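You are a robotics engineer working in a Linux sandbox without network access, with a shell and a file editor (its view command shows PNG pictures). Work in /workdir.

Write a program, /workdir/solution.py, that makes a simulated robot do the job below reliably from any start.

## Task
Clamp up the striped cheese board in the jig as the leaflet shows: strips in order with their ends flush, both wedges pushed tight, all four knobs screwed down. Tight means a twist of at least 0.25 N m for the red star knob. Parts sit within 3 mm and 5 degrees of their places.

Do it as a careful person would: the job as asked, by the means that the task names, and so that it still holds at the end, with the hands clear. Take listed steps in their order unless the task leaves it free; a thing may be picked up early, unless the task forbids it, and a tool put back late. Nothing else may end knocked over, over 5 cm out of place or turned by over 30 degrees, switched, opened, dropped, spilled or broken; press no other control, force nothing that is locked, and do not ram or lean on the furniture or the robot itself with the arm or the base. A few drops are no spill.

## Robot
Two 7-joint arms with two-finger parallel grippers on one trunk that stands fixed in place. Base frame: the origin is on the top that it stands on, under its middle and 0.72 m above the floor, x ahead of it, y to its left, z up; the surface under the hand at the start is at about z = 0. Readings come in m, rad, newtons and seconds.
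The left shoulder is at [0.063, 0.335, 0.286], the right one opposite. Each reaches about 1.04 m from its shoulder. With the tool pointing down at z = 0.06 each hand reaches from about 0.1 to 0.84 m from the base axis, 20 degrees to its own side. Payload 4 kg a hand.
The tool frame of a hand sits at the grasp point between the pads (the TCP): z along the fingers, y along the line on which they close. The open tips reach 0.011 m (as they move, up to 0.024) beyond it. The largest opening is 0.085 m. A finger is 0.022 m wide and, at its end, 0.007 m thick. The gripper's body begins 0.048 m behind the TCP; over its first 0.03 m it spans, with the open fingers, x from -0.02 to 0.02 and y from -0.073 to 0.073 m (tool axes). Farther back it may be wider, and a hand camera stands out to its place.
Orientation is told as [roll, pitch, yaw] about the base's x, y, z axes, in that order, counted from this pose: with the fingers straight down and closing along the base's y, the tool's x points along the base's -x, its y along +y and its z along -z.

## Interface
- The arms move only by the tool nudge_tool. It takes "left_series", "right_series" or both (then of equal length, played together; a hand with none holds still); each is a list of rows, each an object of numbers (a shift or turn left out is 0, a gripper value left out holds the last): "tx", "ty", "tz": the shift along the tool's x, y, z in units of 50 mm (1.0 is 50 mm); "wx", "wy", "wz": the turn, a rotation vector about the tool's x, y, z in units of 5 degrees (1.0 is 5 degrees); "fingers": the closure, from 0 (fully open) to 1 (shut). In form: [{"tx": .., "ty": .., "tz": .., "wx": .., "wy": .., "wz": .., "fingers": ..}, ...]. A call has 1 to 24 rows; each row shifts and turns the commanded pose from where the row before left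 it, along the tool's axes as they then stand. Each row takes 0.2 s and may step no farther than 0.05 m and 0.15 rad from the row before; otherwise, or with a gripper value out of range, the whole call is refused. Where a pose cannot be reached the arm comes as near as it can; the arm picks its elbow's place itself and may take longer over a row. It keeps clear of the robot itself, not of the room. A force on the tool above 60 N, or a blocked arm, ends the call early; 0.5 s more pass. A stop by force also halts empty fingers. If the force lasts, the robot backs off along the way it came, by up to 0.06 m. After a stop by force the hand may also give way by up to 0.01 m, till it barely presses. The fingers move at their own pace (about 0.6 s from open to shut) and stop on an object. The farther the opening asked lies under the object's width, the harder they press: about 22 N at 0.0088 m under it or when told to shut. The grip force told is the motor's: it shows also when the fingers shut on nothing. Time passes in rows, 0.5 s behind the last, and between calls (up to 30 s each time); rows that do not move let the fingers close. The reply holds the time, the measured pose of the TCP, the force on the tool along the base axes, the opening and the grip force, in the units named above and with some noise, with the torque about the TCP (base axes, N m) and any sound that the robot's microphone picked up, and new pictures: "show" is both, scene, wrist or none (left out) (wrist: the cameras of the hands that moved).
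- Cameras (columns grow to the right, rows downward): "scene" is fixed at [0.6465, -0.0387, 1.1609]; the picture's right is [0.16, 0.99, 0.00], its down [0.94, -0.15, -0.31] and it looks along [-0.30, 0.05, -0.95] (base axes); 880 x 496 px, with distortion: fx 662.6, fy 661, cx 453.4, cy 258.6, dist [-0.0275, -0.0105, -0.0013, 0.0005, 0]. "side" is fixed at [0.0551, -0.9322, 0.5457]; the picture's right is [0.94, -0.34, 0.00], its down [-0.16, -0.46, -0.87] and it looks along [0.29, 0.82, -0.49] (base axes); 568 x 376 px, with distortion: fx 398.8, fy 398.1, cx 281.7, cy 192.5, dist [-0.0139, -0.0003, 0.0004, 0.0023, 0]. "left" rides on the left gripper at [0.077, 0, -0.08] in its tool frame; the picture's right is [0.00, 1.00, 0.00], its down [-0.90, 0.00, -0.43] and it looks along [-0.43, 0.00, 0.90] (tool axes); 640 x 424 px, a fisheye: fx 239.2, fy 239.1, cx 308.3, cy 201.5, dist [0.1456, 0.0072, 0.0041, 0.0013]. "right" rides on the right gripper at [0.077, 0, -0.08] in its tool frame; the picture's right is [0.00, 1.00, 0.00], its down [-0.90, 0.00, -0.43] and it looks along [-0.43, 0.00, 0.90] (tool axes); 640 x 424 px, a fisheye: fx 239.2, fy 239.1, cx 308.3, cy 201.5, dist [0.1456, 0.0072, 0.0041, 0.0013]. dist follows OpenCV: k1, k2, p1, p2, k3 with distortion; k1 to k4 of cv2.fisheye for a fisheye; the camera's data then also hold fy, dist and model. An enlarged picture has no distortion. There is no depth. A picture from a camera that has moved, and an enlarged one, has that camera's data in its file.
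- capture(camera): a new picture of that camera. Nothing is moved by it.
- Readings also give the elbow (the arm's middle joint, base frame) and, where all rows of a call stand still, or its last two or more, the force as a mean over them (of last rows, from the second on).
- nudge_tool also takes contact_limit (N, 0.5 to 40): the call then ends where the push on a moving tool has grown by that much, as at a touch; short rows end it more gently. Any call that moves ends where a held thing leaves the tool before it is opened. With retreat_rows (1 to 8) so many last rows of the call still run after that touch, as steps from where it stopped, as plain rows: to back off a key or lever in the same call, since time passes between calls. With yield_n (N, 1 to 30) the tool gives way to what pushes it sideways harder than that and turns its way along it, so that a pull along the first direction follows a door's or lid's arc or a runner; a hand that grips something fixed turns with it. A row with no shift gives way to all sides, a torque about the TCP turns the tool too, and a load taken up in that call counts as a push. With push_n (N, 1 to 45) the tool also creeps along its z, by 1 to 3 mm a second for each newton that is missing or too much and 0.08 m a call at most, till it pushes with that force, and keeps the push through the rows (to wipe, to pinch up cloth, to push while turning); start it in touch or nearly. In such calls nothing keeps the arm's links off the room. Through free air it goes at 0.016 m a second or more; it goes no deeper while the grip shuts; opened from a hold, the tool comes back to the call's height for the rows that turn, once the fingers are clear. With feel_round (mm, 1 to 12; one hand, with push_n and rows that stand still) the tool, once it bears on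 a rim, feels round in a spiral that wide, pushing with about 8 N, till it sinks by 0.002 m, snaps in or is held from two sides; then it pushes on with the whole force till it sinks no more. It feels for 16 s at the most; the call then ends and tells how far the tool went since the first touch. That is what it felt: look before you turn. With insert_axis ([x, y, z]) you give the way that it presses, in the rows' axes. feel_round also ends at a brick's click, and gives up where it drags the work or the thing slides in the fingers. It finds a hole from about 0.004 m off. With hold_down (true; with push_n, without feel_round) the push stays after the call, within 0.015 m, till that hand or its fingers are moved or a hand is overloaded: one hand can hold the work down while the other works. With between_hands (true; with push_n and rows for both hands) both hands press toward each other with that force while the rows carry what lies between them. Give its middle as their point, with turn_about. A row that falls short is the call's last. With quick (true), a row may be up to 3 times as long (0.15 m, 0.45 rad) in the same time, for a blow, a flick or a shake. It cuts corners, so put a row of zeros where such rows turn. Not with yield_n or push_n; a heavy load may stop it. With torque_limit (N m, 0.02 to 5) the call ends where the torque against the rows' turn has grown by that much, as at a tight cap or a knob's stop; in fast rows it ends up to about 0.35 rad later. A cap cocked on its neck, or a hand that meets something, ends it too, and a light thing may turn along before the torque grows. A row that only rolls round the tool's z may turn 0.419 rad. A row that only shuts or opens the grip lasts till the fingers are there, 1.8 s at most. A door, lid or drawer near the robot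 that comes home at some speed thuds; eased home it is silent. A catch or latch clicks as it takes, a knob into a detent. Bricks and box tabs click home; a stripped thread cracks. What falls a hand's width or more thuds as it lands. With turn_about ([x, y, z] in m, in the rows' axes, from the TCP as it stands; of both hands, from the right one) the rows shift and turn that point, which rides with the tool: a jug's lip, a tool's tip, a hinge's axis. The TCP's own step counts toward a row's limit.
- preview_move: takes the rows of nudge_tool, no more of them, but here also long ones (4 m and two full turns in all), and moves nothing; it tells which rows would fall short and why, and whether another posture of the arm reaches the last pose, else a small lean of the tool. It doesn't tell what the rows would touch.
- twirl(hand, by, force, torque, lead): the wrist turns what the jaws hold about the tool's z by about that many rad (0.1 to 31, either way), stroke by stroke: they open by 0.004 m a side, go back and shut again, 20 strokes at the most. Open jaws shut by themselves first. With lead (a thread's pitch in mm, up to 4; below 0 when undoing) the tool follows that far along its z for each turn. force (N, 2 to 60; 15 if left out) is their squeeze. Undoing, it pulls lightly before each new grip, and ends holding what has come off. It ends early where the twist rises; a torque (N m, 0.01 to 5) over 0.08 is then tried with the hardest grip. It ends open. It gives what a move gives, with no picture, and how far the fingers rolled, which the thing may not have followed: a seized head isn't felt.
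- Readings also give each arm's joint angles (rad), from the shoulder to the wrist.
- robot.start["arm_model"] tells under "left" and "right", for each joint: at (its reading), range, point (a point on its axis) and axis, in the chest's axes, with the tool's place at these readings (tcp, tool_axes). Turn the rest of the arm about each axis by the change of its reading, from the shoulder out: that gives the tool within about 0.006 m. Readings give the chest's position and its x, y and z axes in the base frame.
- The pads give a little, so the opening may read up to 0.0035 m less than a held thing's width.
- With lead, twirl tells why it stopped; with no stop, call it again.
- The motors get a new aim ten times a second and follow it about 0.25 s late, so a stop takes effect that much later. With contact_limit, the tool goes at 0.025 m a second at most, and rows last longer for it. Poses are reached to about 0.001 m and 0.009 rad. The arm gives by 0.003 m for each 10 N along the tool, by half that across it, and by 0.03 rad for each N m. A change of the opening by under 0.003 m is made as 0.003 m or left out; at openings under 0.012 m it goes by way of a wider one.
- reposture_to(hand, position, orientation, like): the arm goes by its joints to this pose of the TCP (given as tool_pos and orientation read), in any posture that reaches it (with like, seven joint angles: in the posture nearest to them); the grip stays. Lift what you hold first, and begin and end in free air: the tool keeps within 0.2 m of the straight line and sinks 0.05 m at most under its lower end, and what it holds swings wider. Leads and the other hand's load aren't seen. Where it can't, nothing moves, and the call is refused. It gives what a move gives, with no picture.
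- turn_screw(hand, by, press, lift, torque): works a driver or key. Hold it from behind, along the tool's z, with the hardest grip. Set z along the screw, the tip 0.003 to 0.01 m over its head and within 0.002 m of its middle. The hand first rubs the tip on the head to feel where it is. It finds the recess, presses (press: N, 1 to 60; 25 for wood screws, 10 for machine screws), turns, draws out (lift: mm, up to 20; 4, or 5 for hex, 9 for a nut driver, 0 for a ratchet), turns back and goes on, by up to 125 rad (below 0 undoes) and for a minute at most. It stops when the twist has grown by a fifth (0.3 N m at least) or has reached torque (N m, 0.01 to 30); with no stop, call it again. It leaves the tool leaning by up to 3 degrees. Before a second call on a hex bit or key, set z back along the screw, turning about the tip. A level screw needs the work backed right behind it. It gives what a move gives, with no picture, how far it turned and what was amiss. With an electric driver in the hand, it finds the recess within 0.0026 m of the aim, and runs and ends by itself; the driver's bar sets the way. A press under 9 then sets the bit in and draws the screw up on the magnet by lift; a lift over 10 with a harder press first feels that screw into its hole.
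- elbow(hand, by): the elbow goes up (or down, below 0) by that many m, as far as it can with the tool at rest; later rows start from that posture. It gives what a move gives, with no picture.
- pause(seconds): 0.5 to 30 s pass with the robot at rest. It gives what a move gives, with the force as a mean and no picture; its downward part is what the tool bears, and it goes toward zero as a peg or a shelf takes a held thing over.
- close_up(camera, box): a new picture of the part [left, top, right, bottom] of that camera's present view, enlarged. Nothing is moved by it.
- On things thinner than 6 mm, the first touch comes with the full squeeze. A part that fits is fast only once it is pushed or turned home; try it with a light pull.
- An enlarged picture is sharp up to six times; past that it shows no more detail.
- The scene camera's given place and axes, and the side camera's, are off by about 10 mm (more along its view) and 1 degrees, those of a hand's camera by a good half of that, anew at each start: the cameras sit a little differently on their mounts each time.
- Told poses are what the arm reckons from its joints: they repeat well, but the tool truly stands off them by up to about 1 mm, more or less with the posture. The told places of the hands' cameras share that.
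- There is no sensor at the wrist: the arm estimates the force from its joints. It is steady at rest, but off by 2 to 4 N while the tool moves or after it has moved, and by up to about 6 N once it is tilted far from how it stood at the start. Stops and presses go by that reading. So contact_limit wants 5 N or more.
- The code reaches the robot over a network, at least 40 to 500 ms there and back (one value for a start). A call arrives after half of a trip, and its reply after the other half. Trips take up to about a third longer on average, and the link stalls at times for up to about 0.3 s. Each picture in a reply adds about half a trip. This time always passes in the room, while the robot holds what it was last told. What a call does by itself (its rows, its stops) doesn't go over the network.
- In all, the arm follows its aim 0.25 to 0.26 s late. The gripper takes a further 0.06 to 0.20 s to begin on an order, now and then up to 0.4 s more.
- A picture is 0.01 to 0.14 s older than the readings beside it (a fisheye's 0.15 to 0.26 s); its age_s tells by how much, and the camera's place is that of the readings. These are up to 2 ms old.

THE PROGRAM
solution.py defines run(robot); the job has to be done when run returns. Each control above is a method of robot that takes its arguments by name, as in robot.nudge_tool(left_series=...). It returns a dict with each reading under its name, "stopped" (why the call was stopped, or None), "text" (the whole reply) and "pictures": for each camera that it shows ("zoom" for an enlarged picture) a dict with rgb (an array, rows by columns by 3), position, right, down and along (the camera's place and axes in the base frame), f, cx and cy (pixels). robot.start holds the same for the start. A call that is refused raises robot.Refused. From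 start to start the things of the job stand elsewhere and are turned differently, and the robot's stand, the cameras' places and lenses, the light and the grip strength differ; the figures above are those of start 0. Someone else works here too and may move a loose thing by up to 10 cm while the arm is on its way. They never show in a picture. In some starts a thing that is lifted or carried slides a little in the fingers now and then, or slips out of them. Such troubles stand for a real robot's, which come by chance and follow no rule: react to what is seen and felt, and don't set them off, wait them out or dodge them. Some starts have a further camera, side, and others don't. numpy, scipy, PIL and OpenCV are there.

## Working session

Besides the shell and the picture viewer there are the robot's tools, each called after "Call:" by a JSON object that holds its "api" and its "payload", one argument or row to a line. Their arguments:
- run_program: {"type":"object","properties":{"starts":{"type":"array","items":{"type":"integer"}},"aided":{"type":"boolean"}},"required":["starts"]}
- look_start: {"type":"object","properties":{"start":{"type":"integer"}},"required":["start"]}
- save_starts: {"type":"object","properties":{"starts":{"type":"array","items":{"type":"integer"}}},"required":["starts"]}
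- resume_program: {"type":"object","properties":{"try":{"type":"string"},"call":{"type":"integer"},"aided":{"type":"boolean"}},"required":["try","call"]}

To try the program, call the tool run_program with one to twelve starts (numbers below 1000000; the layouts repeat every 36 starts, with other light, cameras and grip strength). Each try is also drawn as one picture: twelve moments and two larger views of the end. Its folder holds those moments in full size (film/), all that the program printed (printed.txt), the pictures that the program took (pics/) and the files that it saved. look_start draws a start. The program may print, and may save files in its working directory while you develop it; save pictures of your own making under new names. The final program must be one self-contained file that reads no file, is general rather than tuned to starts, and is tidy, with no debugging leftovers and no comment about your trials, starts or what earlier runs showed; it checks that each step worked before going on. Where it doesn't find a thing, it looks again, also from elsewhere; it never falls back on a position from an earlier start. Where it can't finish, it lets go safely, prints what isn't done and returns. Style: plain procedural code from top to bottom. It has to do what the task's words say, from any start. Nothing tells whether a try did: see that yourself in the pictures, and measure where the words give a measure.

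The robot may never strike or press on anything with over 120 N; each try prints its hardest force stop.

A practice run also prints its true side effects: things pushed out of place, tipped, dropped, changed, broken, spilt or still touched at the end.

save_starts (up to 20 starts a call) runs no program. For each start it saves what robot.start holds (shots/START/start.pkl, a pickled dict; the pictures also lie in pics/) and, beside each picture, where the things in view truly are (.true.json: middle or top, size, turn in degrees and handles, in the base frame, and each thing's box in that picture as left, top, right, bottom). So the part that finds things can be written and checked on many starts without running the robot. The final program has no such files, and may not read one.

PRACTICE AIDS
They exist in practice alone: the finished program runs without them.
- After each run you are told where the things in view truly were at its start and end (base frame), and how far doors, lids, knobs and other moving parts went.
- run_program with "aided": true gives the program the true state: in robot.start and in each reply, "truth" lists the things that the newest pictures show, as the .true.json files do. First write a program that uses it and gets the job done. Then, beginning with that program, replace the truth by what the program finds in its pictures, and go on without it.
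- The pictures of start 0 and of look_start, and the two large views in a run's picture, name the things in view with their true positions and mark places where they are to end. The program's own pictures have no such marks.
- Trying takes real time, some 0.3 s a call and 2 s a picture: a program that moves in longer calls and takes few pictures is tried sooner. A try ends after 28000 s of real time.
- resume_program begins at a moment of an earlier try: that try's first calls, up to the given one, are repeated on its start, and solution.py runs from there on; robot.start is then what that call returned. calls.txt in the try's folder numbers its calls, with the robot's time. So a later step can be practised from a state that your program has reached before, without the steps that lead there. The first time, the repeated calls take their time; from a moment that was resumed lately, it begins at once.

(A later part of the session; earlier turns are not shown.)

```bash
cd /workdir && cat src/j_lay.py src/m_run.py src/z_dev.py
```

```text
# ---------------------------------------------------------------- the strips and the bar


def strip_home(index):
    widths = [KINDS[kind][2] for kind in ORDER]
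    return np.r_[0, FENCE - sum(widths[:index]) - widths[index] / 2, FLOOR + KINDS[ORDER[index]][3] / 2, 0, 0, 0]


def record(part, place):
    part.pose = chain(W.jig["left"], place)
    W.laid.append(part)


def seen_in_jig(part, view, spread):
    """Where a view shows a part that has been put in, in the jig's frame; None where it does not show it."""
    jig, seen = jig_in(view), new_part(part.kind, np.zeros(6))
    seen.pose, quality, _ = fit([view], part_edges(seen), chain(jig, within(part.pose, W.jig["left"])), spread)
    log('seen', part.kind, within(seen.pose, jig) * 1000, '%.2f %.2f' % (quality, top_colour(seen, [view])))  # DEV
    return within(seen.pose, jig) if quality > 0.25 and top_colour(seen, [view]) > 0.3 else None


def give_up_on(part):
    """Count a part as loose again."""
    log('GIVE UP ON', part.kind)  # DEV
    drop_from(W.laid, part)
    W.stale = True


def lay_strip(index):
    """Set a strip down beside the pack with its end at the stop, and push it up against the pack."""
    kind, home = ORDER[index], strip_home(index)
    gap = 0.0105 if kind == "bar" else 0.018
    goal = home + ([0, -gap, 0.0045, 0, 0, 0] if kind == "bar" else [-0.005, -gap, 0, 0, 0, 0])
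    hand, pose, jig = bring(kind, goal, 0.045)
    along = np.r_[frame(jig)[:, 0], 0, 0, 0]
    move(hand, raised(pose, 0.02))
    touch_down(hand, pose if kind == "bar" else raised(pose, -0.005))
    log('down', (measured(hand) - pose) * 1000, W.read[hand + '_contact_force'])  # DEV
    if not holding(hand) or measured(hand)[2] > pose[2] + 0.0045:
        move(hand, raised(pose, HOVER))
        set_aside(hand)
        W.stale = True
        return
    if kind != "bar":
        low = W.aim[hand]
        move(hand, raised(low, 0.002))
        move(hand, W.aim[hand] + 0.01 * along, step=0.0015, contact_limit=5)
        log('at stop', (measured(hand) - pose) * 1000, W.read[hand + '_contact_force'])  # DEV
        move(hand, raised(W.aim[hand], -0.0012))
    if not holding(hand):
        return
    part = release(hand)
    record(part, home - [0, gap, 0, 0, 0, 0])
    move(hand, raised(W.aim[hand], 0.05))
    tip = np.r_[0, home[1] - gap - part.size[1] / 2 - 0.015, FLOOR + 0.003, PI / 2, 0, 0]
    hand, came = push(part, tip, np.array([0, gap + 0.009, 0]), 0.085, 9, gap + 0.001)
    part.pose = chain(W.jig["left"], home)
    if came is None or abs(came - gap - 0.0045) > 0.003 or not make_flush(hand, part, home):
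        give_up_on(part)


def make_flush(hand, part, home):
    """Look at a strip's ends, and push it along where they stand out."""
    for _ in range(3):
        seen = seen_in_jig(part, snap(hand), [0.003, 0.001, 0.0004, 0.004, 0.002, 0.002])
        if seen is None or abs(seen[0]) < 0.0015:
            return seen is not None
        end = np.sign(seen[0])
        tip = np.r_[seen[0] + end * 0.095, home[1] - 0.002, 0.031, 0, 0, 0]
        hand, came = push(part, tip, np.array([-end * (0.004 + abs(seen[0])), 0, 0]), 0.0, 8, 0.002)
        if came is None:
            break
    return abs(seen[0]) < 0.0025


# ---------------------------------------------------------------- the wedges


def wedge_place(end, distance, gap=0.0):
    """A wedge that comes from one end of the jig, with its flank along the bar."""
    bar = strip_home(len(ORDER) - 1)
    return np.r_[end * distance, bar[1] - 0.009 - 0.0082 - gap, FLOOR + 0.016, TAPER if end < 0 else PI - TAPER, 0, 0]


def insert_wedge(end):
    """Set a wedge down behind the bar and slide it in until it meets its peg."""
    hand, pose, jig = bring("wedge", wedge_place(end, 0.055, 0.002), 0.045)
    move(hand, raised(pose, 0.024))
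    touch_down(hand, raised(pose, -0.005))
    log('down', (measured(hand) - pose) * 1000, W.read[hand + '_contact_force'])  # DEV
    if not holding(hand) or measured(hand)[2] > pose[2] + 0.0045:
        move(hand, raised(pose, HOVER))
        set_aside(hand)
        W.stale = True
        return
    move(hand, raised(W.aim[hand], 0.0012))
    move(hand, W.aim[hand] + np.r_[frame(jig) @ [-end * 0.024, 0.0013, 0], 0, 0, 0], step=0.003, contact_limit=7)
    log('slid', (measured(hand) - pose) * 1000, W.read[hand + '_contact_force'])  # DEV
    if not holding(hand):
        return
    part = release(hand, 0.008)
    record(part, wedge_place(end, abs(within(part.pose, jig)[0])))
    move(hand, raised(W.aim[hand], HOVER), opening=0.06, settle=1)
    if not check_wedge(hand, part):
        give_up_on(part)


def check_wedge(hand, part):
    seen = seen_in_jig(part, snap(hand), [0.003, 0.0015, 0.001, 0.04, 0.01, 0.01])
    if seen is not None:
        part.pose = chain(W.jig["left"], wedge_place(np.sign(seen[0]), abs(seen[0])))
    return seen is not None


def drive_wedges():
    """Push the wedges in by turns, until a hard push moves neither."""
    for force in (15, 35, 35, 35, 35):
        moved = 0.0
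        for part in [part for part in W.laid if part.kind == "wedge"]:
            before = within(part.pose, W.jig["left"])
            end = np.sign(before[0])
            tip = np.r_[before[0] + end * 0.042, before[1] - 0.004, 0.029, 0, 0, 0]
            hand, came = push(part, tip, np.array([-end * 0.024, 0, 0]), 0.0, force, 0.003, (end * 0.08, 0))
            if came is None or not check_wedge(hand, part):
                raise RuntimeError("a wedge could not be pushed")
            moved = max(moved, abs(within(part.pose, W.jig["left"])[0] - before[0]))
        if force > 15 and moved < 0.001:
            return
    raise RuntimeError("the wedges do not come tight")


# ---------------------------------------------------------------- the cauls and the knobs


def creep_to(hand, pose):
    """Come to a pose more exactly than one move does; gives what had to be added to the order."""
    extra = np.zeros(6)
    for _ in range(3):
        move(hand, pose + extra, settle=1)
        error = pose - measured(hand)
        log('creep', error * 1000)  # DEV
        if np.abs(error[:2]).max() < 0.0003 and abs(error[3]) < 0.002:
            break
        extra += error * [1, 1, 0, 1, 1, 1]
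    return extra


def fit_caul(end):
    """Lower a caul over a pair of studs."""
    home = np.r_[end * STUD_X, 0, FLOOR + 0.019 + 0.012, PI / 2, 0, 0]
    hand, pose, jig = bring("caul", home, 0.052)
    pose = pose + creep_to(hand, raised(pose, 0.045))
    touch_down(hand, raised(pose, -0.004), 8)
    log('caul down', (measured(hand) - pose) * 1000, W.read[hand + '_contact_force'], W.read[hand + '_ft_torque'])  # DEV
    if measured(hand)[2] > pose[2] + 0.004 and holding(hand):
        move(hand, settle=0, push_n=8, yield_n=3)
        log('caul push', (measured(hand) - pose) * 1000, W.read[hand + '_contact_force'], W.read[hand + '_ft_torque'])  # DEV
    if not holding(hand):
        return
    part = release(hand, 0.012)
    record(part, home)
    move(hand, raised(measured(hand), HOVER), settle=1)
    seen = seen_in_jig(part, snap(hand), [0.001, 0.001, 0.004, 0.004, 0.02, 0.002])
    if seen is None:
        give_up_on(part)


def screw(hand, by, torque):
    """Turn the knob that lies between the fingers; True where it came tight."""
    start = W.aim[hand]
    stopped = call("twirl", hand=hand, by=by, force=15, torque=torque, lead=1.25)["stopped"]
    W.aim[hand] = for_arm(hand, measured(hand))
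    log('twirl', W.read['text'].splitlines()[-3:], (W.aim[hand] - start) * 1000, W.read[hand + '_joint angles'])  # DEV
    return bool(stopped) and "twist" in stopped


def fit_knob(end, side):
    """Put a knob on a stud and run it down to the caul."""
    home = np.r_[end * STUD_X, side * STUD_Y, FLOOR + 0.019 + 0.024 + 0.011, 0, 0, 0]
    hand, pose, jig = bring("knob", home, 0.03)
    pose = pose + creep_to(hand, raised(pose, 0.02))
    touch_down(hand, pose, 5)
    log('knob down', (measured(hand) - pose) * 1000, W.read[hand + '_contact_force'], W.read[hand + '_ft_torque'])  # DEV
    if not holding(hand):
        return
    part = W.held[hand]
    W.held[hand] = None
    for _ in range(5):
        if screw(hand, 31, 0.4):
            break
    record(part, home)
    move(hand, raised(W.aim[hand], HOVER), settle=1)
    seen_in_jig(part, snap(hand), [0.001, 0.001, 0.003, 0.5, 0.01, 0.01])
    rest(hand)


# ---------------------------------------------------------------- the job


def begin(robot):
    W.robot, W.read = robot, robot.start
    W.aim, W.mount = {hand: np.zeros(6) for hand in OTHER}, {hand: np.zeros(6) for hand in OTHER}
    W.white, W.held = {hand: np.ones(3) for hand in OTHER}, {hand: None for hand in OTHER}
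    W.jig, W.parts, W.laid, W.failed, W.surveys, W.stale = {}, [], [], [], 0, False
    for hand in ("right", "left"):
        W.aim[hand] = measured(hand)
        move(hand, np.r_[min(W.aim[hand][0], 0.42), W.aim[hand][1], max(W.aim[hand][2], 0.34), W.aim[hand][3:]], opening=0.085)
        straighten(hand)


def next_step():
    """Put in the next part that the leaflet shows."""
    count = len(W.laid)
    if count < 12:
        lay_strip(count)
    elif count < 14:
        insert_wedge((-1, 1)[count - 12])
        if len(W.laid) == 14:
            drive_wedges()
    elif count < 16:
        fit_caul((1, -1)[count - 14])
    else:
        fit_knob(*((1, 1), (-1, -1), (1, -1), (-1, 1))[count - 16])


def run(robot):
    try:
        if not resumed(robot):  # DEV
            begin(robot)
            first_survey()
        for _ in range(40):
            checkpoint()  # DEV
            if len(W.laid) < LAST:
                next_step()
    except (RuntimeError, robot.Refused) as reason:
        print("Stopped:", reason)
    for hand in OTHER:
        rest(hand)
    print(len(W.laid), 'parts', W.surveys, 'surveys')


import pickle, time, traceback, os, glob
np.set_printoptions(precision=3, suppress=True, linewidth=220)
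DEV = SimpleNamespace(calls=0, pics=[], t0=time.time(), last=-1, file=None)


def log(*words):
    if DEV.file is None:
        DEV.file = open("log.txt", "w")
    words = [np.round(w, 1) if isinstance(w, np.ndarray) and w.dtype.kind == 'f' and np.abs(w).max() > 7 else w for w in words]
    print("%d %.0fs" % (DEV.calls, W.read["time_s"]), *words, file=DEV.file, flush=True)


def note(name, arguments):
    DEV.calls += 1
    why = W.read["stopped"]
    extra = [line for line in W.read["text"].splitlines() if line.startswith(("sound", "heard", "microphone"))]
    if (why and "as was asked" not in why and "twist" not in why) or extra:
        log("STOP", name, why, extra)


def keep(hand, picture, box):
    DEV.calls += 1
    import inspect
    tag = inspect.stack()[2].function
    held = W.held[hand]
    DEV.pics.append(dict(tag="%d %s" % (DEV.calls, tag), hand=hand, pose=measured(hand), width=opening_of(hand), q=W.read[hand + "_joint angles"],
                         grip=held and (held.kind, held.grip.copy(), held.on_side), laid=len(W.laid),
                         pic={**picture, "rgb": cv2.imencode(".jpg", picture["rgb"], [1, 97, cv2.IMWRITE_JPEG_SAMPLING_FACTOR, cv2.IMWRITE_JPEG_SAMPLING_FACTOR_444])[1]}))


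def checkpoint():
    if DEV.calls != DEV.last:
        DEV.last = DEV.calls
        log("== CHECKPOINT", len(W.laid), "real %.0f" % (time.time() - DEV.t0), np.round([W.read[h + "_joint angles"][2] for h in OTHER], 2))
        pickle.dump({k: v for k, v in vars(W).items() if k not in ("robot", "read")}, open("state_%d.pkl" % DEV.calls, "wb"))
        pickle.dump(DEV.pics, open("d.pkl", "wb"))


def resumed(robot):
    if robot.start["time_s"] < 1:
        return False
    vars(W).update(pickle.load(open(RESUME, "rb")))
    W.robot, W.read = robot, robot.start
    DEV.calls = int(RESUME.split("_")[-1][:-4])
    return True


plain_run = run


def run(robot):
    try:
        plain_run(robot)
    except Exception:
        log(traceback.format_exc())
        print(traceback.format_exc()[-600:])
    pickle.dump(DEV.pics, open("d.pkl", "wb"))
    print("time %.0f real %.0f" % (W.read["time_s"], time.time() - DEV.t0))
```

```bash
cd /workdir && cat src/c_fit.py src/d_jig.py src/f_find.py
```

```text
# ---------------------------------------------------------------- fitting known shapes to edges


def rectangle(x0, x1, y0, y1):
    return np.array([[x0, y0], [x1, y0], [x1, y1], [x0, y1]])


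def edges(corners, top, foot=None, sides=None):
    """Short pieces of a prism's rims: their two ends, and the way they must face to be seen."""
    pieces = []
    for i in range(len(corners)) if sides is None else sides:
        a, b = corners[i], corners[(i + 1) % len(corners)]
        length = np.linalg.norm(b - a)
        outward = [(b - a)[1] / length, (a - b)[0] / length, 0]
        count = max(1 + int(length > 0.009), round(length / 0.025))
        for k in range(count):
            p, q = a + (b - a) * (k + 0.12) / count, a + (b - a) * (k + 0.88) / count
            pieces.append([[*p, top], [*q, top], [0, 0, 1]])
            if foot is not None:
                pieces.append([[*p, foot], [*q, foot], outward])
    return np.array(pieces)


def profiles(view, pieces, pose, reach):
    """For each piece in sight: its middle, its normal in the picture and the contrast along that normal."""
    ends = placed(pose, pieces[:, :2])
    sight = camera(view)[0] - ends.mean(1)
    facing = np.sum(pieces[:, 2] @ frame(pose).T * sight, 1) / np.linalg.norm(sight, axis=1) > 0.12
    pixels = project(view, ends)
    along = pixels[:, 1] - pixels[:, 0]
    normals = along[:, ::-1] * [1, -1] / (np.linalg.norm(along, axis=1, keepdims=True) + 1e-9)
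    line = pixels[:, :1] + along[:, None] * np.linspace(0, 1, 9)[:, None]
    seen = facing & (sample(view.clear, line).min(1) > 0.99)
    comb = line[:, :, None] + normals[:, None, None] * np.arange(-reach - 1, reach + 1.1, 0.5)[:, None]
    tones = sample(view.tones, np.clip(comb, 0, len(view.tones) - 1)).mean(1)
    contrast = np.linalg.norm(tones[:, 4:] - tones[:, :-4], axis=2)
    return pieces[seen, :2].mean(1), normals[seen], contrast[seen]


def match(views, pieces, pose, spread):
    """One round of the fit: the pose within the spread that lays most rims on edges, and those edges."""
    nearest = min(np.linalg.norm(camera(view)[0] - pose[:3]) / view.focal for view in views)
    size = np.abs(pieces[:, :2]).max()
    reach = int(np.clip((2.2 * spread[:3].max() + size * spread[3:].max()) / nearest, 4, 60))
    found, slopes = [], []
    for view in views:
        points, normals, contrast = profiles(view, pieces, pose, reach)
        pixels = project(view, placed(pose, points))
        slopes.append(np.stack([np.sum((project(view, placed(pose + 0.01 * step, points)) - pixels) * normals, 1)
                                for step in np.diag(spread)], 1) * 100)
        found.append((view, points, normals, pixels, contrast))
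    slopes, contrast = np.concatenate(slopes), np.concatenate([item[4] for item in found])
    if len(slopes) < 8:
        return pose, 0.0, []
    crest = contrast / (contrast + 0.12) * (contrast / (cv2.dilate(contrast, np.ones((1, 7))) + 1e-6)) ** 2
    rows, dice = np.arange(len(slopes)), np.random.default_rng(0)
    best, width = np.zeros((1, 6)), 1.0
    for blur in (0.2, 0.12, 0.06, 0.03, 0.0, 0.0):
        soft = cv2.GaussianBlur(cv2.dilate(crest, np.ones((1, 1 + 2 * int(blur * reach)))), (0, 1), 1 + blur * reach)
        tries = np.r_[best, best[dice.integers(len(best), size=1500)] + dice.normal(0, width, (1500, 6))]
        spots = np.clip(np.rint(2 * (tries @ slopes.T + reach)), 0, 4 * reach).astype(int)
        merit = soft[rows, spots].mean(1) - 0.004 * np.sum(tries ** 2, 1)
        best, width = tries[np.argsort(-merit)[:25]], width * 0.5
    change = best[0]
    offsets = np.arange(-reach, reach + 0.1, 0.5)
    for tolerance in (1.5, 1.0, 1.0):
        peak = np.argmax(crest * np.exp(-0.5 * ((offsets - (slopes @ change)[:, None]) / 2.5) ** 2), 1)
        peak = np.clip(peak, 1, 4 * reach - 1)
        before, at, after = (contrast[rows, peak + k] for k in (-1, 0, 1))
        shift = offsets[peak] + np.clip(0.25 * (after - before) / np.maximum(2 * at - before - after, 1e-6), -0.5, 0.5)
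        weight = crest[rows, peak] / (1 + ((shift - slopes @ change) / tolerance) ** 2)
        change = np.linalg.solve(slopes.T * weight @ slopes + 0.3 * np.eye(6), slopes.T @ (weight * shift))
    links, first = [], 0
    for view, points, normals, pixels, _ in found:
        part = slice(first, first + len(points))
        links.append((view, points, normals, pixels + normals * shift[part, None], weight[part]))
        first += len(points)
    return pose + change * spread, float(weight.mean()), links


def fit(views, pieces, pose, spread):
    """Pose of a thing from a guess, how well its rims lie on edges (0 to 1), and those edges."""
    spread = np.array(spread, float)
    pose = match(views, pieces, np.array(pose, float), spread)[0]
    return match(views, pieces, pose, spread * 0.35)


# ---------------------------------------------------------------- finding the jig


def jig_edges():
    fence, rail = rectangle(-0.0983, 0.0983, FENCE, 0.1505), rectangle(-0.0983, 0.0983, -0.1505, -0.1222)
    stop, floor = rectangle(STOP, 0.0983, -0.056, FENCE), rectangle(-0.0983, 0.0983, -0.1222, FENCE)
    return np.concatenate([edges(fence, TOP, FLOOR, [0]), edges(fence, TOP, None, [1, 2, 3]),
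                           edges(rail, TOP, FLOOR, [2]), edges(rail, TOP, None, [0, 1, 3]),
                           edges(stop, 0.0293, FLOOR, [0, 3]), edges(stop, 0.0293, None, [1]),
                           edges(floor, FLOOR, None, [3])])


def spot_jig(view):
    """The jig's rough place in one view, from its grey floor and pale rim on the green mat."""
    plane = grid([0.05, view.place[1] - 0.6], [0.7, view.place[1] + 0.6], 0.004, 0.028)
    chroma = np.ascontiguousarray(sample(view.tones, np.clip(project(view, plane), 0, len(view.tones) - 1))[..., 1:])
    tries = []
    for yaw in np.radians(np.arange(-20, 21, 4)):
        x, y, _ = np.moveaxis(grid([-0.124, -0.164], [0.126, 0.166], 0.004, 0) @ turn([0, 0, yaw]), -1, 0)
        body = (np.abs(x) < 0.098) & (np.abs(y) < 0.15)
        rim = body & ((y > FENCE) | (y < -0.122) | ((x > STOP) & (y > -0.056)))
        pattern = np.where(rim[..., None], [0.13, -0.18], np.where(body[..., None], [0, 0], [-0.28, -0.15]))
        likeness = cv2.matchTemplate(chroma, np.float32(pattern), cv2.TM_CCOEFF_NORMED)
        for _ in range(3):
            i, j = np.unravel_index(likeness.argmax(), likeness.shape)
            tries.append((likeness[i, j], np.r_[plane[i, j, :2] + [0.124, 0.164], 0, yaw, 0, 0]))
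            likeness[max(i - 8, 0):i + 9, max(j - 8, 0):j + 9] = -1
    tries.sort(key=lambda item: -item[0])
    fits = [fit([view], jig_edges(), pose, [0.007, 0.007, 0.008, 0.03, 0.005, 0.005])[:2] for _, pose in tries[:12]]
    pose, quality = max(fits, key=lambda item: item[1])
    log('spot', pose, quality, sorted(np.round([f[1] for f in fits], 2).tolist()), tries[0][0])  # DEV
    return np.r_[pose[:2], 0, pose[3], 0, 0] if quality > 0.52 else None


def calibrate(hand, views, jig):
    """Find together where the jig stands for this hand, how its camera sits on the mount, and its white."""
    def misses(values, links):
        pose, mount = np.r_[values[6:8], 0, values[8], 0, 0], values[:6].copy()
        return np.concatenate([np.sqrt(weight) * np.sum((project(view, placed(pose, points), mount) - pixels) * normals, 1)
                               for view, points, normals, pixels, weight in links] + [mount * 60])

    rails = [edges(rectangle(x - 0.008, x + 0.008, y - length / 2, y + length / 2), 0.006, None, [1, 3]) for x, y, length in RAILS]
    pieces = np.concatenate([jig_edges()] + [rail[::2] for rail in rails])
    values = np.r_[W.mount[hand], jig[[0, 1, 3]]]
    rounds = [(jig_edges(), [0.011, 0.011, 0.009, 0.02, 0.008, 0.008]), (pieces, [0.002, 0.002, 0.002, 0.005, 0.005, 0.005])]
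    for model, spread in rounds[hand in W.jig:]:
        fits = [fit([view], model, jig, spread) for view in views]
        links = [link for _, quality, found in fits if quality > 0.33 for link in found]
        if len(links) < 3:
            return False
        for tolerance in (3.0, 0.7):
            values = least_squares(misses, values, args=(links,), loss="cauchy", f_scale=tolerance, x_scale=0.001).x
        W.mount[hand], jig = values[:6], np.r_[values[6:8], 0, values[8], 0, 0]
    floor = placed(jig, grid([-0.06, -0.07], [0.05, 0.08], 0.005, FLOOR))
    greys = np.concatenate([sample(view.rgb, pixels)[sample(view.clear, pixels) > 0.99]
                            for view in views for pixels in [project(view, floor)]])
    greys = np.median(greys / (greys.mean(1, keepdims=True) + 1e-6), 0)
    if np.median(np.abs(misses(values, links))) > 1.0:
        return False
    W.jig[hand], W.white[hand] = jig, greys
    log('cal', hand, jig[[0, 1, 3]] * 1000, values[:6] * 1000, np.round([f[1] for f in fits], 2), np.median(np.abs(misses(values, links))), greys)  # DEV
    return True


# ---------------------------------------------------------------- finding the parts


def ring(radius, count, lobes=0.0):
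    angles = np.arange(count) * 2 * PI / count
    return (radius + lobes * np.cos(5 * angles))[:, None] * np.c_[np.cos(angles), np.sin(angles)]


def new_part(kind, pose, on_side=False):
    length, width, height = KINDS[kind][1:4]
    size = np.array([length, height, width] if on_side else [length, width, height])
    return SimpleNamespace(kind=kind, pose=np.array(pose, float), size=size, on_side=on_side, score=0.0)


def part_edges(part):
    """The rims of a part; a wedge's thin end and one lobe of a knob point along its x."""
    x, y, z = part.size / 2
    if part.kind == "knob":
        return np.concatenate([edges(ring(0.0159, 30, 0.0026), z, z - 0.012), edges(ring(0.0079, 12), z), edges(ring(0.0042, 8), z)])
    if part.kind == "wedge" and not part.on_side:
        return edges(np.array([[-x, -y], [x, -0.006], [x, 0.006], [-x, y]]), z, -z)
    pieces = [edges(rectangle(-x, x, -y, y), z, -z), edges(rectangle(-x, x, -y, y), z, -z, [1, 3])]
    if part.kind == "caul" and not part.on_side:
        pieces += [edges(ring(0.0049, 8) + [end, 0], z) for end in (-STUD_Y, STUD_Y)]
    return np.concatenate(pieces)


def probes(part):
    """Points of a part's top face, and groups of points just outside it."""
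    x, y, _ = part.size / 2
    if part.kind == "knob":
        return ring(0.0115, 10, 0.002), [ring(0.026, 10), ring(0.003, 10)]
    y = 0.006 if part.kind == "wedge" else y
    line = np.linspace(0.003 - x, x - 0.003, 13)
    inside = np.array([[a, b] for a in line for b in (-0.55 * y, 0.55 * y)])
    beside = [np.c_[line[1::2], np.full(6, side * (part.size[1] / 2 + 0.005))] for side in (-1, 1)]
    return inside, beside + [np.array([[end * (x + a), 0] for a in (0.005, 0.012, 0.022)]) for end in (-1, 1)]


def own_colour(kind, shares):
    return shares[..., HUE[KINDS[kind][0]]] + (0.4 * shares[..., HUE["pine"]] if kind in ("walnut", "maple") else 0)


def guesses(kind, plane, shares):
    """Places and turns at which the colour map shows something of this kind's colour and outline."""
    cell = plane[1, 0, 0] - plane[0, 0, 0]
    colour = np.pad(own_colour(kind, shares), 100)
    spots = np.argwhere((cv2.blur(colour, (13, 13)) > 0.25) if kind == "knob" else colour > 0.4)
    part = new_part(kind, np.zeros(6))
    inside, outside = probes(part)
    yaws = np.radians(np.arange(0, 72, 12) if kind == "knob" else np.arange(0, 180, 10 if kind == "wedge" else 2))
    flat, index = colour.ravel(), spots @ [colour.shape[1], 1]
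    scores = np.zeros((len(spots), len(yaws)))
    for i, yaw in enumerate(yaws):
        steps = [np.rint(points @ turn([0, 0, yaw])[:2, :2].T / cell).astype(int) @ [colour.shape[1], 1]
                 for points in [inside] + outside]
        scores[:, i] = flat[index[:, None] + steps[0]].mean(1)
        good = scores[:, i] > 0.4
        scores[good, i] -= sum(flat[index[good, None] + step].mean(1) for step in steps[1:]) * 1.2 / len(outside)
    places, turns, best = plane[0, 0, :2] + (spots - 100) * cell, yaws[scores.argmax(1)], scores.max(1)
    found = []
    while len(found) < KINDS[kind][4] + 6 and len(best) and best.max() > 0.35:
        i = best.argmax()
        found.append(np.r_[places[i], plane[0, 0, 2] - part.size[2] / 2, turns[i], 0, 0])
        local = (places - places[i]) @ turn([0, 0, turns[i]])[:2, :2]
        best[np.all(np.abs(local) < part.size[:2] / 2 + [0.01, 0.003], axis=1)] = 0
    return found


def top_colour(part, views):
    inside = probes(part)[0]
    points = placed(part.pose, np.c_[inside, np.full(len(inside), part.size[2] / 2)])
    shares = np.concatenate([hues(view, points[None])[0] for view in views])
    return own_colour(part.kind, shares).sum() / max(shares.sum(), 0.5 * len(inside))


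def holes_up(caul, views):
    spots = placed(caul.pose, [[[end * along, 0, 0.012] for along in np.linspace(0.115, 0.141, 14)] for end in (-1, 1)])
    for view in views:
        light = sample(view.rgb, project(view, spots)).mean(-1)
        if np.any((light[:, 7:].min(1) < 0.55 * np.median(light[:, :6], 1)) & (sample(view.clear, project(view, spots)).min(1) > 0)):
            return True
    return False


def best_views(views, point, count):
    middle = np.array(point[:3])[None, None]
    seen = [view for view in views if sample(view.clear, project(view, middle))[0, 0] > 0.99]
    return sorted(seen, key=lambda view: (middle[0, 0] - camera(view)[0])[2] / np.linalg.norm(middle - camera(view)[0]))[:count]


def refine(kind, guess, views):
    """The best fit among the ways in which a part of this kind may lie near the guess."""
    ways = [(0, 0, False)]
    if kind == "wedge":
        ways += [(PI, 0, False), (0, 0, True)]
    elif kind == "bar":
        ways += [(0, -0.35, False), (0, 0.35, False)]
    elif kind not in ("knob", "caul"):
        ways += [(0, 0, True)]
    top, parts = guess[2] + KINDS[kind][3] / 2, []
    for yaw, roll, on_side in ways:
        part = new_part(kind, guess + [0, 0, 0, yaw, 0, roll], on_side)
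        part.pose[2] = max(top - part.size[2] / 2 - 0.003 * on_side, part.size[2] / 2)
        short = part.size[0] < 0.1
        spread = [0.003, 0.003, 0.004, 0.12 if short else 0.02, 0.025, 0.12 if kind == "bar" else 0.02]
        part.pose, quality, _ = fit(views, part_edges(part), part.pose, spread)
        sunk = max(0.0, part.size[2] / 2 - 0.002 - part.pose[2])
        part.score = quality * min(1.0, top_colour(part, views) / 0.7) * (0.95 if on_side or roll else 1) - 40 * sunk
        parts.append(part)
    part = max(parts, key=lambda part: part.score)
    if kind == "caul" and not holes_up(part, views):
        part.on_side, part.size, part.score = True, part.size[[0, 2, 1]], part.score * 0.8
    return part


def box_gap(pose, size, points):
    """Distance of points from a box; below zero inside it."""
    over = np.abs((points - pose[:3]) @ frame(pose)) - np.asarray(size) / 2
    return np.linalg.norm(np.maximum(over, 0), axis=-1) + np.minimum(over.max(-1), 0)


def overlap(part, other):
    line = placed(part.pose, np.linspace(-0.45, 0.45, 10)[:, None] * [part.size[0], 0, 0])
    crossing = abs(wrap(part.pose[3] - other.pose[3], PI)) > 0.1 and part.kind != "knob"
    return np.mean(box_gap(other.pose, other.size + [0, 0, 0 if crossing or part.kind != other.kind else 0.05], line) < 0.001)


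def find_parts(views, low, high, height, kinds=KINDS):
    """The loose parts that the views show within a window, with their tops at about that height."""
    plane = grid(low, high, 0.002, height)
    shares = fused_hues(views, plane)
    x, y, _ = np.moveaxis((plane - W.jig["left"][:3]) @ frame(W.jig["left"]), -1, 0)
    walls = (y > FENCE) | (y < -0.121) | ((x > STOP) & (y > -0.057))
    shares[(np.abs(x) < 0.1) & (np.abs(y) < 0.152) & ((walls & (height < 0.045)) | (height < 0.03))] = 0
    beside = y < -0.66
    x, y, _ = np.moveaxis((plane - W.leaflet[:3]) @ turn([0, 0, W.leaflet[3]]), -1, 0)
    shares[beside | ((x > -0.004) & (np.abs(y) < 0.212)) | (x > 0.195)] = 0
    parts = []
    for kind in kinds:
        found = [refine(kind, guess, best) for guess in guesses(kind, plane, shares) if (best := best_views(views, guess, 4))]
        for part in sorted(found, key=lambda part: -part.score):
            if part.score > 0.3 and all(overlap(part, other) < 0.3 for other in parts + W.laid):
                parts.append(part)
                if kind == "caul":
                    shares[box_gap(part.pose, part.size + [0, 0, 0.05], plane) < 0.002] = 0
    return parts
```

```bash
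cd /workdir && cat src/g_space.py src/h_survey.py; cat build.py exp.py exp_body.py show.py ed.py; ls runs | tail -12
```

```text
# ---------------------------------------------------------------- keeping clear


def top_points(pose, size, spacing=0.004):
    x, y = (np.linspace(-s / 2, s / 2, int(np.ceil(s / spacing)) + 1) for s in size[:2])
    return placed(pose, np.stack([*np.meshgrid(x, y), np.full((len(y), len(x)), size[2] / 2)], -1).reshape(-1, 3))


def furniture_points():
    """Points on all that stands fixed: the jig, the leaflets, the window and the robot's own columns."""
    blocks = [(0, -0.005, 0.196, 0.234, FLOOR), (0, 0.1312, 0.196, 0.038, TOP), (0, -0.136, 0.196, 0.028, TOP),
              (0.089, 0.028, 0.018, 0.168, 0.0295)]
    blocks += [(x, y, 0.016, length, 0.006) for x, y, length in RAILS]
    jig = [top_points(np.r_[x, y, 0, 0, 0, 0], [a, b, 2 * top]) for x, y, a, b, top in blocks]
    for end in (-1, 1):
        jig.append(np.c_[ring(0.007, 12) + [end * PEG_X, PEG_Y], np.full(12, 0.034)])
        jig += [np.c_[ring(0.004, 6) + [end * STUD_X, side * STUD_Y], np.full(6, z)]
                for side in (-1, 1) for z in (0.046, 0.056, 0.066, STUD_TOP)]
    slope = top_points(np.r_[0.05, 0, 0.1395, 0, -np.radians(70), 0], [0.297, 0.43, 0.006], 0.012)
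    tent = np.r_[slope, slope * [-1, 1, 1] + [0.2, 0, 0]]
    stand = np.r_[W.leaflet[:4], 0, 0]
    window = grid([0, -0.8], [0.5, 0.7], 0.03, 0.235).reshape(-1, 3)[:, ::-1]
    columns = [np.c_[ring(radius, 16) + place, np.full(16, z)] for z in np.arange(0.01, 0.36, 0.02)
               for place, radius in (([0.06, 0.33], 0.06 + 0.03 * (z > 0.2)), ([0.06, -0.33], 0.06 + 0.03 * (z > 0.2)), ([0.0, 0.0], 0.065))]
    return np.concatenate([placed(W.jig["left"], np.concatenate(jig)), placed(stand, tent),
                           placed(stand, np.r_[tent + [0, -0.86, 0], window])] + columns)


def part_points(part):
    if part.kind == "knob":
        return placed(part.pose, np.c_[ring(0.0159, 30, 0.0026), np.full(30, part.size[2] / 2)])
    return top_points(part.pose, part.size)


def obstacles(without=None):
    return np.concatenate([W.furniture] + [part_points(part) for part in W.parts + W.laid if part is not without])


def near(points, pose, radius):
    return points[np.hypot(points[:, 0] - pose[0], points[:, 1] - pose[1]) < radius]


def settled(part):
    """A part's pose with the height and slope that its supports give it, where these agree with what was seen."""
    flat, half = part.pose * [1, 1, 0, 1, 0, 0], part.size / 2
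    local = (near(obstacles(part), flat, 0.16) - flat[:3]) @ frame(flat)
    bottom = part.pose[2] - half[2] - local[:, 0] * np.tan(part.pose[4])
    under = local[np.all(np.abs(local[:, :2]) < half[:2] - 0.0015, axis=1) & (local[:, 2] < bottom + 0.007)]
    supports, slopes = np.r_[under[:, ::2], [[-half[0], 0], [half[0], 0]]], np.linspace(-0.4, 0.4, 401)
    heights = (supports[:, 1] + slopes[:, None] * supports[:, 0]).max(1)
    best = np.argmin(heights + 0.002 * np.abs(slopes - part.pose[4]))
    pose = np.r_[part.pose[:2], heights[best] + half[2], part.pose[3], slopes[best], part.pose[5]]
    return pose if abs(pose[2] - part.pose[2]) < 0.0055 and abs(pose[4] - part.pose[4]) < 0.07 else part.pose


def tip_length(opening):
    return np.interp(opening, [0, 0.017, 0.034, 0.051, 0.07, 0.085], [0.024, 0.0244, 0.0235, 0.0207, 0.016, 0.011])


def hand_boxes(opening):
    """The hand as boxes (low and high corner) in its upright frame, where the camera stands out toward -x."""
    tip, half = -tip_length(opening), opening / 2
    finger = np.array([[[-0.011, half, tip], [0.011, half + 0.0073, tip + 0.0065]],
                       [[-0.011, half, tip + 0.0065], [0.011, half + 0.014, tip + 0.04]],
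                       [[-0.016, half, tip + 0.04], [0.016, half + 0.034, 0.05]]])
    knuckles = [[[-0.021, -wide, low], [0.021, wide, low + 0.028]]
                for wide, low in ((0.049 + 0.6 * half, 0.046), (0.063 + 0.26 * half, 0.072))]
    body = [[[-0.046, -0.046, 0.062], [0.046, 0.046, 0.36]], [[-0.11, -0.028, 0.053], [0.0, 0.028, 0.12]],
            [[-0.1, -0.05, 0.12], [0.0, 0.05, 0.22]], [[0.0, -0.035, 0.075], [0.062, 0.035, 0.135]]]
    return np.concatenate([finger, finger * [1, -1, 1], knuckles, body])


def clearance(pose, boxes, points):
    """The least gap, up to 0.01 m, between boxes that ride on a pose and the points or the bench."""
    middles, halves = boxes.mean(1), np.abs(boxes[:, 1] - boxes[:, 0]) / 2
    directions = frame(pose)
    bottoms = pose[2] + middles @ directions[2] - halves @ np.abs(directions[2])
    gap = min(bottoms.min(), 0.01)
    points = points[points[:, 2] > bottoms.min() - gap]
    local = directions.T @ (points - pose[:3]).T
    for middle, half in zip(middles, halves):
        gap = (np.abs(local - middle[:, None]) - half[:, None]).max(0).min(initial=gap)
    return gap


def part_box(part):
    return np.array([[-part.size / 2, part.size / 2]])


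def is_free(hand, poses, points):
    """Whether the hand, with what it holds, can pass through these poses."""
    boxes, held = hand_boxes(opening_of(hand)), W.held[hand]
    for pose in poses:
        around = near(points, pose, 0.3)
        if strain(hand, pose) == np.inf or clearance(pose, boxes, around) < 0.006:
            return False
        if held and clearance(chain(pose, held.grip), part_box(held), around) < 0.006:
            return False
    return True


def eased(hand, pose):
    """The pose, shifted toward or away from the shoulder to where the arm works with ease."""
    reach = (wrist(pose) - SHOULDER[hand])[:2]
    return pose + np.r_[reach * (np.clip(np.linalg.norm(reach), 0.33, 0.48) / np.linalg.norm(reach) - 1), 0, 0, 0, 0]


def route(hand, goal):
    """Poses that lead up, across and down to a goal in free air, or None."""
    start, points = W.aim[hand], obstacles()
    points = points[points[:, 2] > 0.028]
    first, last = eased(hand, start), eased(hand, goal)
    hubs = [[], [first], [last], [first, last], [first, eased(hand, (first + last) / 2), last],
            [np.r_[0.37, start[1:]], np.r_[0.37, goal[1:]]]]
    for height, hub in product((0.0, 0.135, 0.19, 0.26, 0.34), hubs):
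        poses = [np.r_[pose[:2], max(pose[2], height), pose[3:]] for pose in [start] + hub + [goal]]
        steps = np.concatenate([between(a, b, 0.015, 0.08) for a, b in zip(poses, poses[1:])])
        if min(pose[2] for pose in poses) > 0.075 and is_free(hand, steps, points):
            return [pose for pose in poses if np.abs(pose - start).max() > 1e-6 and np.abs(pose - goal).max() > 1e-6] + [goal]
    return None


def travel(hand, goal, **options):
    """Take the hand to a goal in free air, with the other arm out of the way."""
    other = OTHER[hand]
    if not W.held[other] and np.abs(W.aim[other] - rest_pose(other)).max() > 0.01:
        rest(other)
    poses = route(hand, goal)
    if poses is None: log('no route', hand, W.aim[hand], goal)  # DEV
    return poses is not None and move(hand, *np.repeat(poses, 2, axis=0), **options)


def rest(hand):
    poses = route(hand, rest_pose(hand))
    move(hand, *(poses or [np.r_[W.aim[hand][:2], 0.34, W.aim[hand][3:]]]))
    straighten(hand)


def leaned(pose, point, lean):
    """The pose, tipped about a point so that its top moves along the level vector lean by that angle."""
    tipping = turn([-lean[1], lean[0], 0])
    return wound(pose_from(point + tipping @ (pose[:3] - point), tipping @ frame(pose)), pose[3])


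def view_pose(hand, target, distance, yaw):
    """A pose from which the hand's camera sees the target, leaning as far as the arm's reach asks for."""
    target = np.r_[target[:2], 0.02]
    pose = chain(np.r_[target, yaw, 0, 0], np.r_[0.077 - 0.16 * distance, 0, 0.987 * distance - 0.08, 0, 0, 0])
    inward = -np.array([np.cos(bearing(hand, target)), np.sin(bearing(hand, target))])
    for angle in np.arange(0, 0.9, 0.05):
        tipped = for_arm(hand, leaned(pose, target, angle * inward))
        if np.linalg.norm(wrist(tipped) - SHOULDER[hand]) < 0.7:
            break
    return tipped


# ---------------------------------------------------------------- looking round


def view_from_above(hand, pose, box=AHEAD):
    """A picture from high over the bench, where nothing stands in the way."""
    if not move(hand, pose, settle=1):
        straighten(hand)
        move(hand, pose, settle=1)
    return snap(hand, box)


def find_jig():
    for y in (0.26, 0.55, 0.0, 0.4, -0.15):
        jig = spot_jig(view_from_above("left", view_pose("left", [0.36, y], 0.44, -PI), (108, 0, 508, 250)))
        if jig is not None:
            return jig
    raise RuntimeError("the jig is not to be seen")


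def calibration_views(hand, jig, distance):
    away = bearing(hand, jig) - PI
    return [view_from_above(hand, view_pose(hand, placed(jig, [0, aside, 0]), distance, away + yaw))
            for yaw, aside in ((-1.3, 0.05), (-0.4, -0.09), (0.4, 0.09), (1.3, -0.05))]


def working_views(hand, jig):
    """Pictures of the jig from the height at which the hand works over it."""
    poses = [for_arm(hand, chain(jig, np.r_[0, aside, 0.115, yaw, 0, 0])) for aside, yaw in ((0.04, 0), (0.04, PI / 2), (-0.04, PI), (-0.04, -PI / 2))]
    return [view_from_above(hand, pose, WIDE) for pose in sorted(poses, key=lambda pose: -pose[3]) if strain(hand, pose) < 1.6]


def bench_views(hand, jig, nudge):
    """Pictures of that part of the bench which this hand overlooks."""
    columns = [y for y in jig[1] + nudge + np.array([-0.47, -0.22, 0.02, 0.22, 0.42]) if (y > -0.06) == (hand == "left")]
    views = []
    for i, y in enumerate(columns[::int(SIDE[hand])]):
        for x in (0.24 + nudge, 0.52 - abs(nudge))[::1 - 2 * (i % 2)]:
            views.append(view_from_above(hand, view_pose(hand, [x, y], 0.38, -PI)))
    return views


def take_stock(views):
    """List the loose parts from pictures of the whole bench."""
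    jig = W.jig["left"]
    found = find_parts(views, [0.02, jig[1] - 0.68], [0.76, jig[1] + 0.54], 0.022)
    if W.surveys:
        for height in (0.037, 0.056):
            found += [part for part in find_parts(views, jig[:2] - [0.2, 0.25], jig[:2] + [0.2, 0.25], height)
                      if part.pose[2] > 0.022 and all(overlap(part, other) < 0.3 for other in found)]
    found.sort(key=lambda part: -part.score)
    W.parts = []
    for kind, (*_, count) in KINDS.items():
        W.parts += [part for part in found if part.kind == kind][:count - sum(part.kind == kind for part in W.laid)]
    for part in W.parts:
        part.pose = settled(part)
    plane = grid([0.1, jig[1] - 0.5], [0.62, jig[1] + 0.45], 0.005, 0.003)
    W.clutter = plane[fused_hues(views, plane)[..., HUE["mat"]] < 0.6]
    W.surveys, W.stale = W.surveys + 1, False
    log('stock', len(W.parts), 'of', len(found), 'min', min([p.score for p in W.parts] + [9]), [(p.kind, p.pose) for p in W.parts if p.on_side])  # DEV


def first_survey():
    """Find the jig, calibrate both cameras on it, and find the leaflet and the parts."""
    jig, views = find_jig(), []
    for hand in ("left", "right"):
        bench = bench_views(hand, jig, 0.0)
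        close = calibration_views(hand, jig, 0.31) + [view for view in bench if np.linalg.norm(view.place[:2] - jig[:2]) < 0.33]
        if not calibrate(hand, close, jig) and not calibrate(hand, close + calibration_views(hand, jig, 0.36), jig):
            raise RuntimeError(f"the {hand} camera could not be calibrated on the jig")
        calibrate(hand, close + working_views(hand, W.jig[hand]) + [view for view in bench if not any(view is other for other in close)], W.jig[hand])
        move(hand, raised(W.aim[hand], 0.1), rest_pose(hand))
        straighten(hand)
        jig, views = W.jig["left"], views + bench
    guess = chain(jig, np.r_[0.196, 0, 0, 0, -np.radians(70), 0])
    pose, quality, _ = fit([view for view in views if view.place[0] > 0.4], edges(rectangle(0, 0.297, -0.21, 0.21), 0, None, [0, 2, 3]),
                           guess, [0.008, 0.008, 1e-4, 0.03, 0.02, 1e-4])
    W.leaflet = pose if quality > 0.25 else guess
    W.furniture = furniture_points()
    take_stock(views)


def survey():
    """Look over the whole bench again, each time from other places."""
    log('SURVEY')  # DEV
    views = []
    for hand in OTHER:
        rest(hand)
    for hand in OTHER:
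        move(hand, opening=0.085)
        views += bench_views(hand, W.jig["left"], (0.0, 0.035, -0.035)[W.surveys % 3])
        rest(hand)
    take_stock(views)
"""build.py [LAST] [RESUME state file]: the practice build; build.py final: the clean one."""
import sys,glob,re
src=''.join(open(f).read() for f in sorted(glob.glob('/workdir/src/[a-w]_*.py')))
if sys.argv[1:2]==['final']:
    out=[];dedent=None
    for l in src.split('\n'):
        if dedent is not None:
            if l.startswith(' '*(dedent+4)): out.append(l[4:]);continue
            dedent=None
        if l.endswith('# DEV'):
            if 'resumed(robot)' in l: dedent=len(l)-len(l.lstrip())
            continue
        out.append(l)
    src=re.sub(r'\n{4,}','\n\n\n','\n'.join(out)).replace('LAST','20')
else:
    src+=open('/workdir/src/z_dev.py').read()+'\nLAST=%s\nRESUME=%r\n'%((sys.argv[1:2] or [20])[0],'/workdir/'+(sys.argv[2:3] or [''])[0])
open('/workdir/solution.py','w').write(src);compile(src,'s','exec');print(len(src.splitlines()),'lines')
"""exp.py statefile: build with the experiment in exp_body.py as run"""
import sys,subprocess
subprocess.run(['python','build.py','20',sys.argv[1]])
open('solution.py','a').write('''
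def plain_run(robot):
    resumed(robot)
    for h in OTHER: W.aim[h]=for_arm(h,measured(h))
    def tell(tag,h):
        log(tag,(within(measured(h),W.jig[h])*1000).round(1),W.read[h+'_contact_force'],W.read[h+'_ft_torque'],opening_of(h),W.read['stopped'] and W.read['stopped'][:70])
'''+''.join('    '+l for l in open('exp_body.py')))
h='left';tell('start',h);snap(h,(208,130,408,330))
g='right';T=measured(h)[:3]*[1,1,0]+[0,0.01,0.03]
p=chain(np.r_[T,0,0,0],np.r_[0,0,0,0,0,0]);p=for_arm(g,np.r_[T+[-0.20,-0.03,0.10],-0.0,-0.75,0])
y=np.r_[0,1,0,0,0,0.]
move(h,W.aim[h]-0.002*y);tell('back2',h);snap(h,(208,130,408,330))
move(h,W.aim[h]-0.002*y);tell('back4',h);snap(h,(208,130,408,330))
move(h,W.aim[h]-0.004*y);tell('back8',h);snap(h,(208,130,408,330))
move(h,raised(W.aim[h],0.01));tell('up',h);snap(h,(208,130,408,330))
move(h,raised(W.aim[h],0.05));tell('up',h);snap(h,(208,130,408,330))
"""show.py run call,call,... [cols] [scale]: the pictures taken at these call numbers"""
import sys,glob
from mont import mont
from ld import load
D=load(sorted(glob.glob('runs/'+sys.argv[1]))[-1]);want=sys.argv[2].split(',')
D=[d for d in D if any(d['tag'].split()[0]==w or (not w.isdigit() and w in d['tag']) for w in want)]
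mont([d['pic']['rgb'] for d in D],'v/a.png',int(sys.argv[3]) if len(sys.argv)>3 else 3,float(sys.argv[4]) if len(sys.argv)>4 else 0.8,labels=[d['tag'] for d in D])
def sub(f,a,b):
    f='/workdir/src/'+f if not f.startswith('/') else f
    s=open(f).read(); assert s.count(a)==1,(f,a,s.count(a)); open(f,'w').write(s.replace(a,b))
def fn(f,name,new):
    """replace a top-level function"""
    import re
    f='/workdir/src/'+f;s=open(f).read()
    m=re.search(r'^def %s\(.*?(?=\n\n\n|\n?\Z)'%name,s,re.S|re.M);assert m,(f,name)
    open(f,'w').write(s[:m.start()]+new.strip('\n')+s[m.end():])
011_start28
011_start34
011_start4
011_start7
011_start8
011_start9
012_start0
013_start0
013_start1
013_start29
013_start7
014_start7
```

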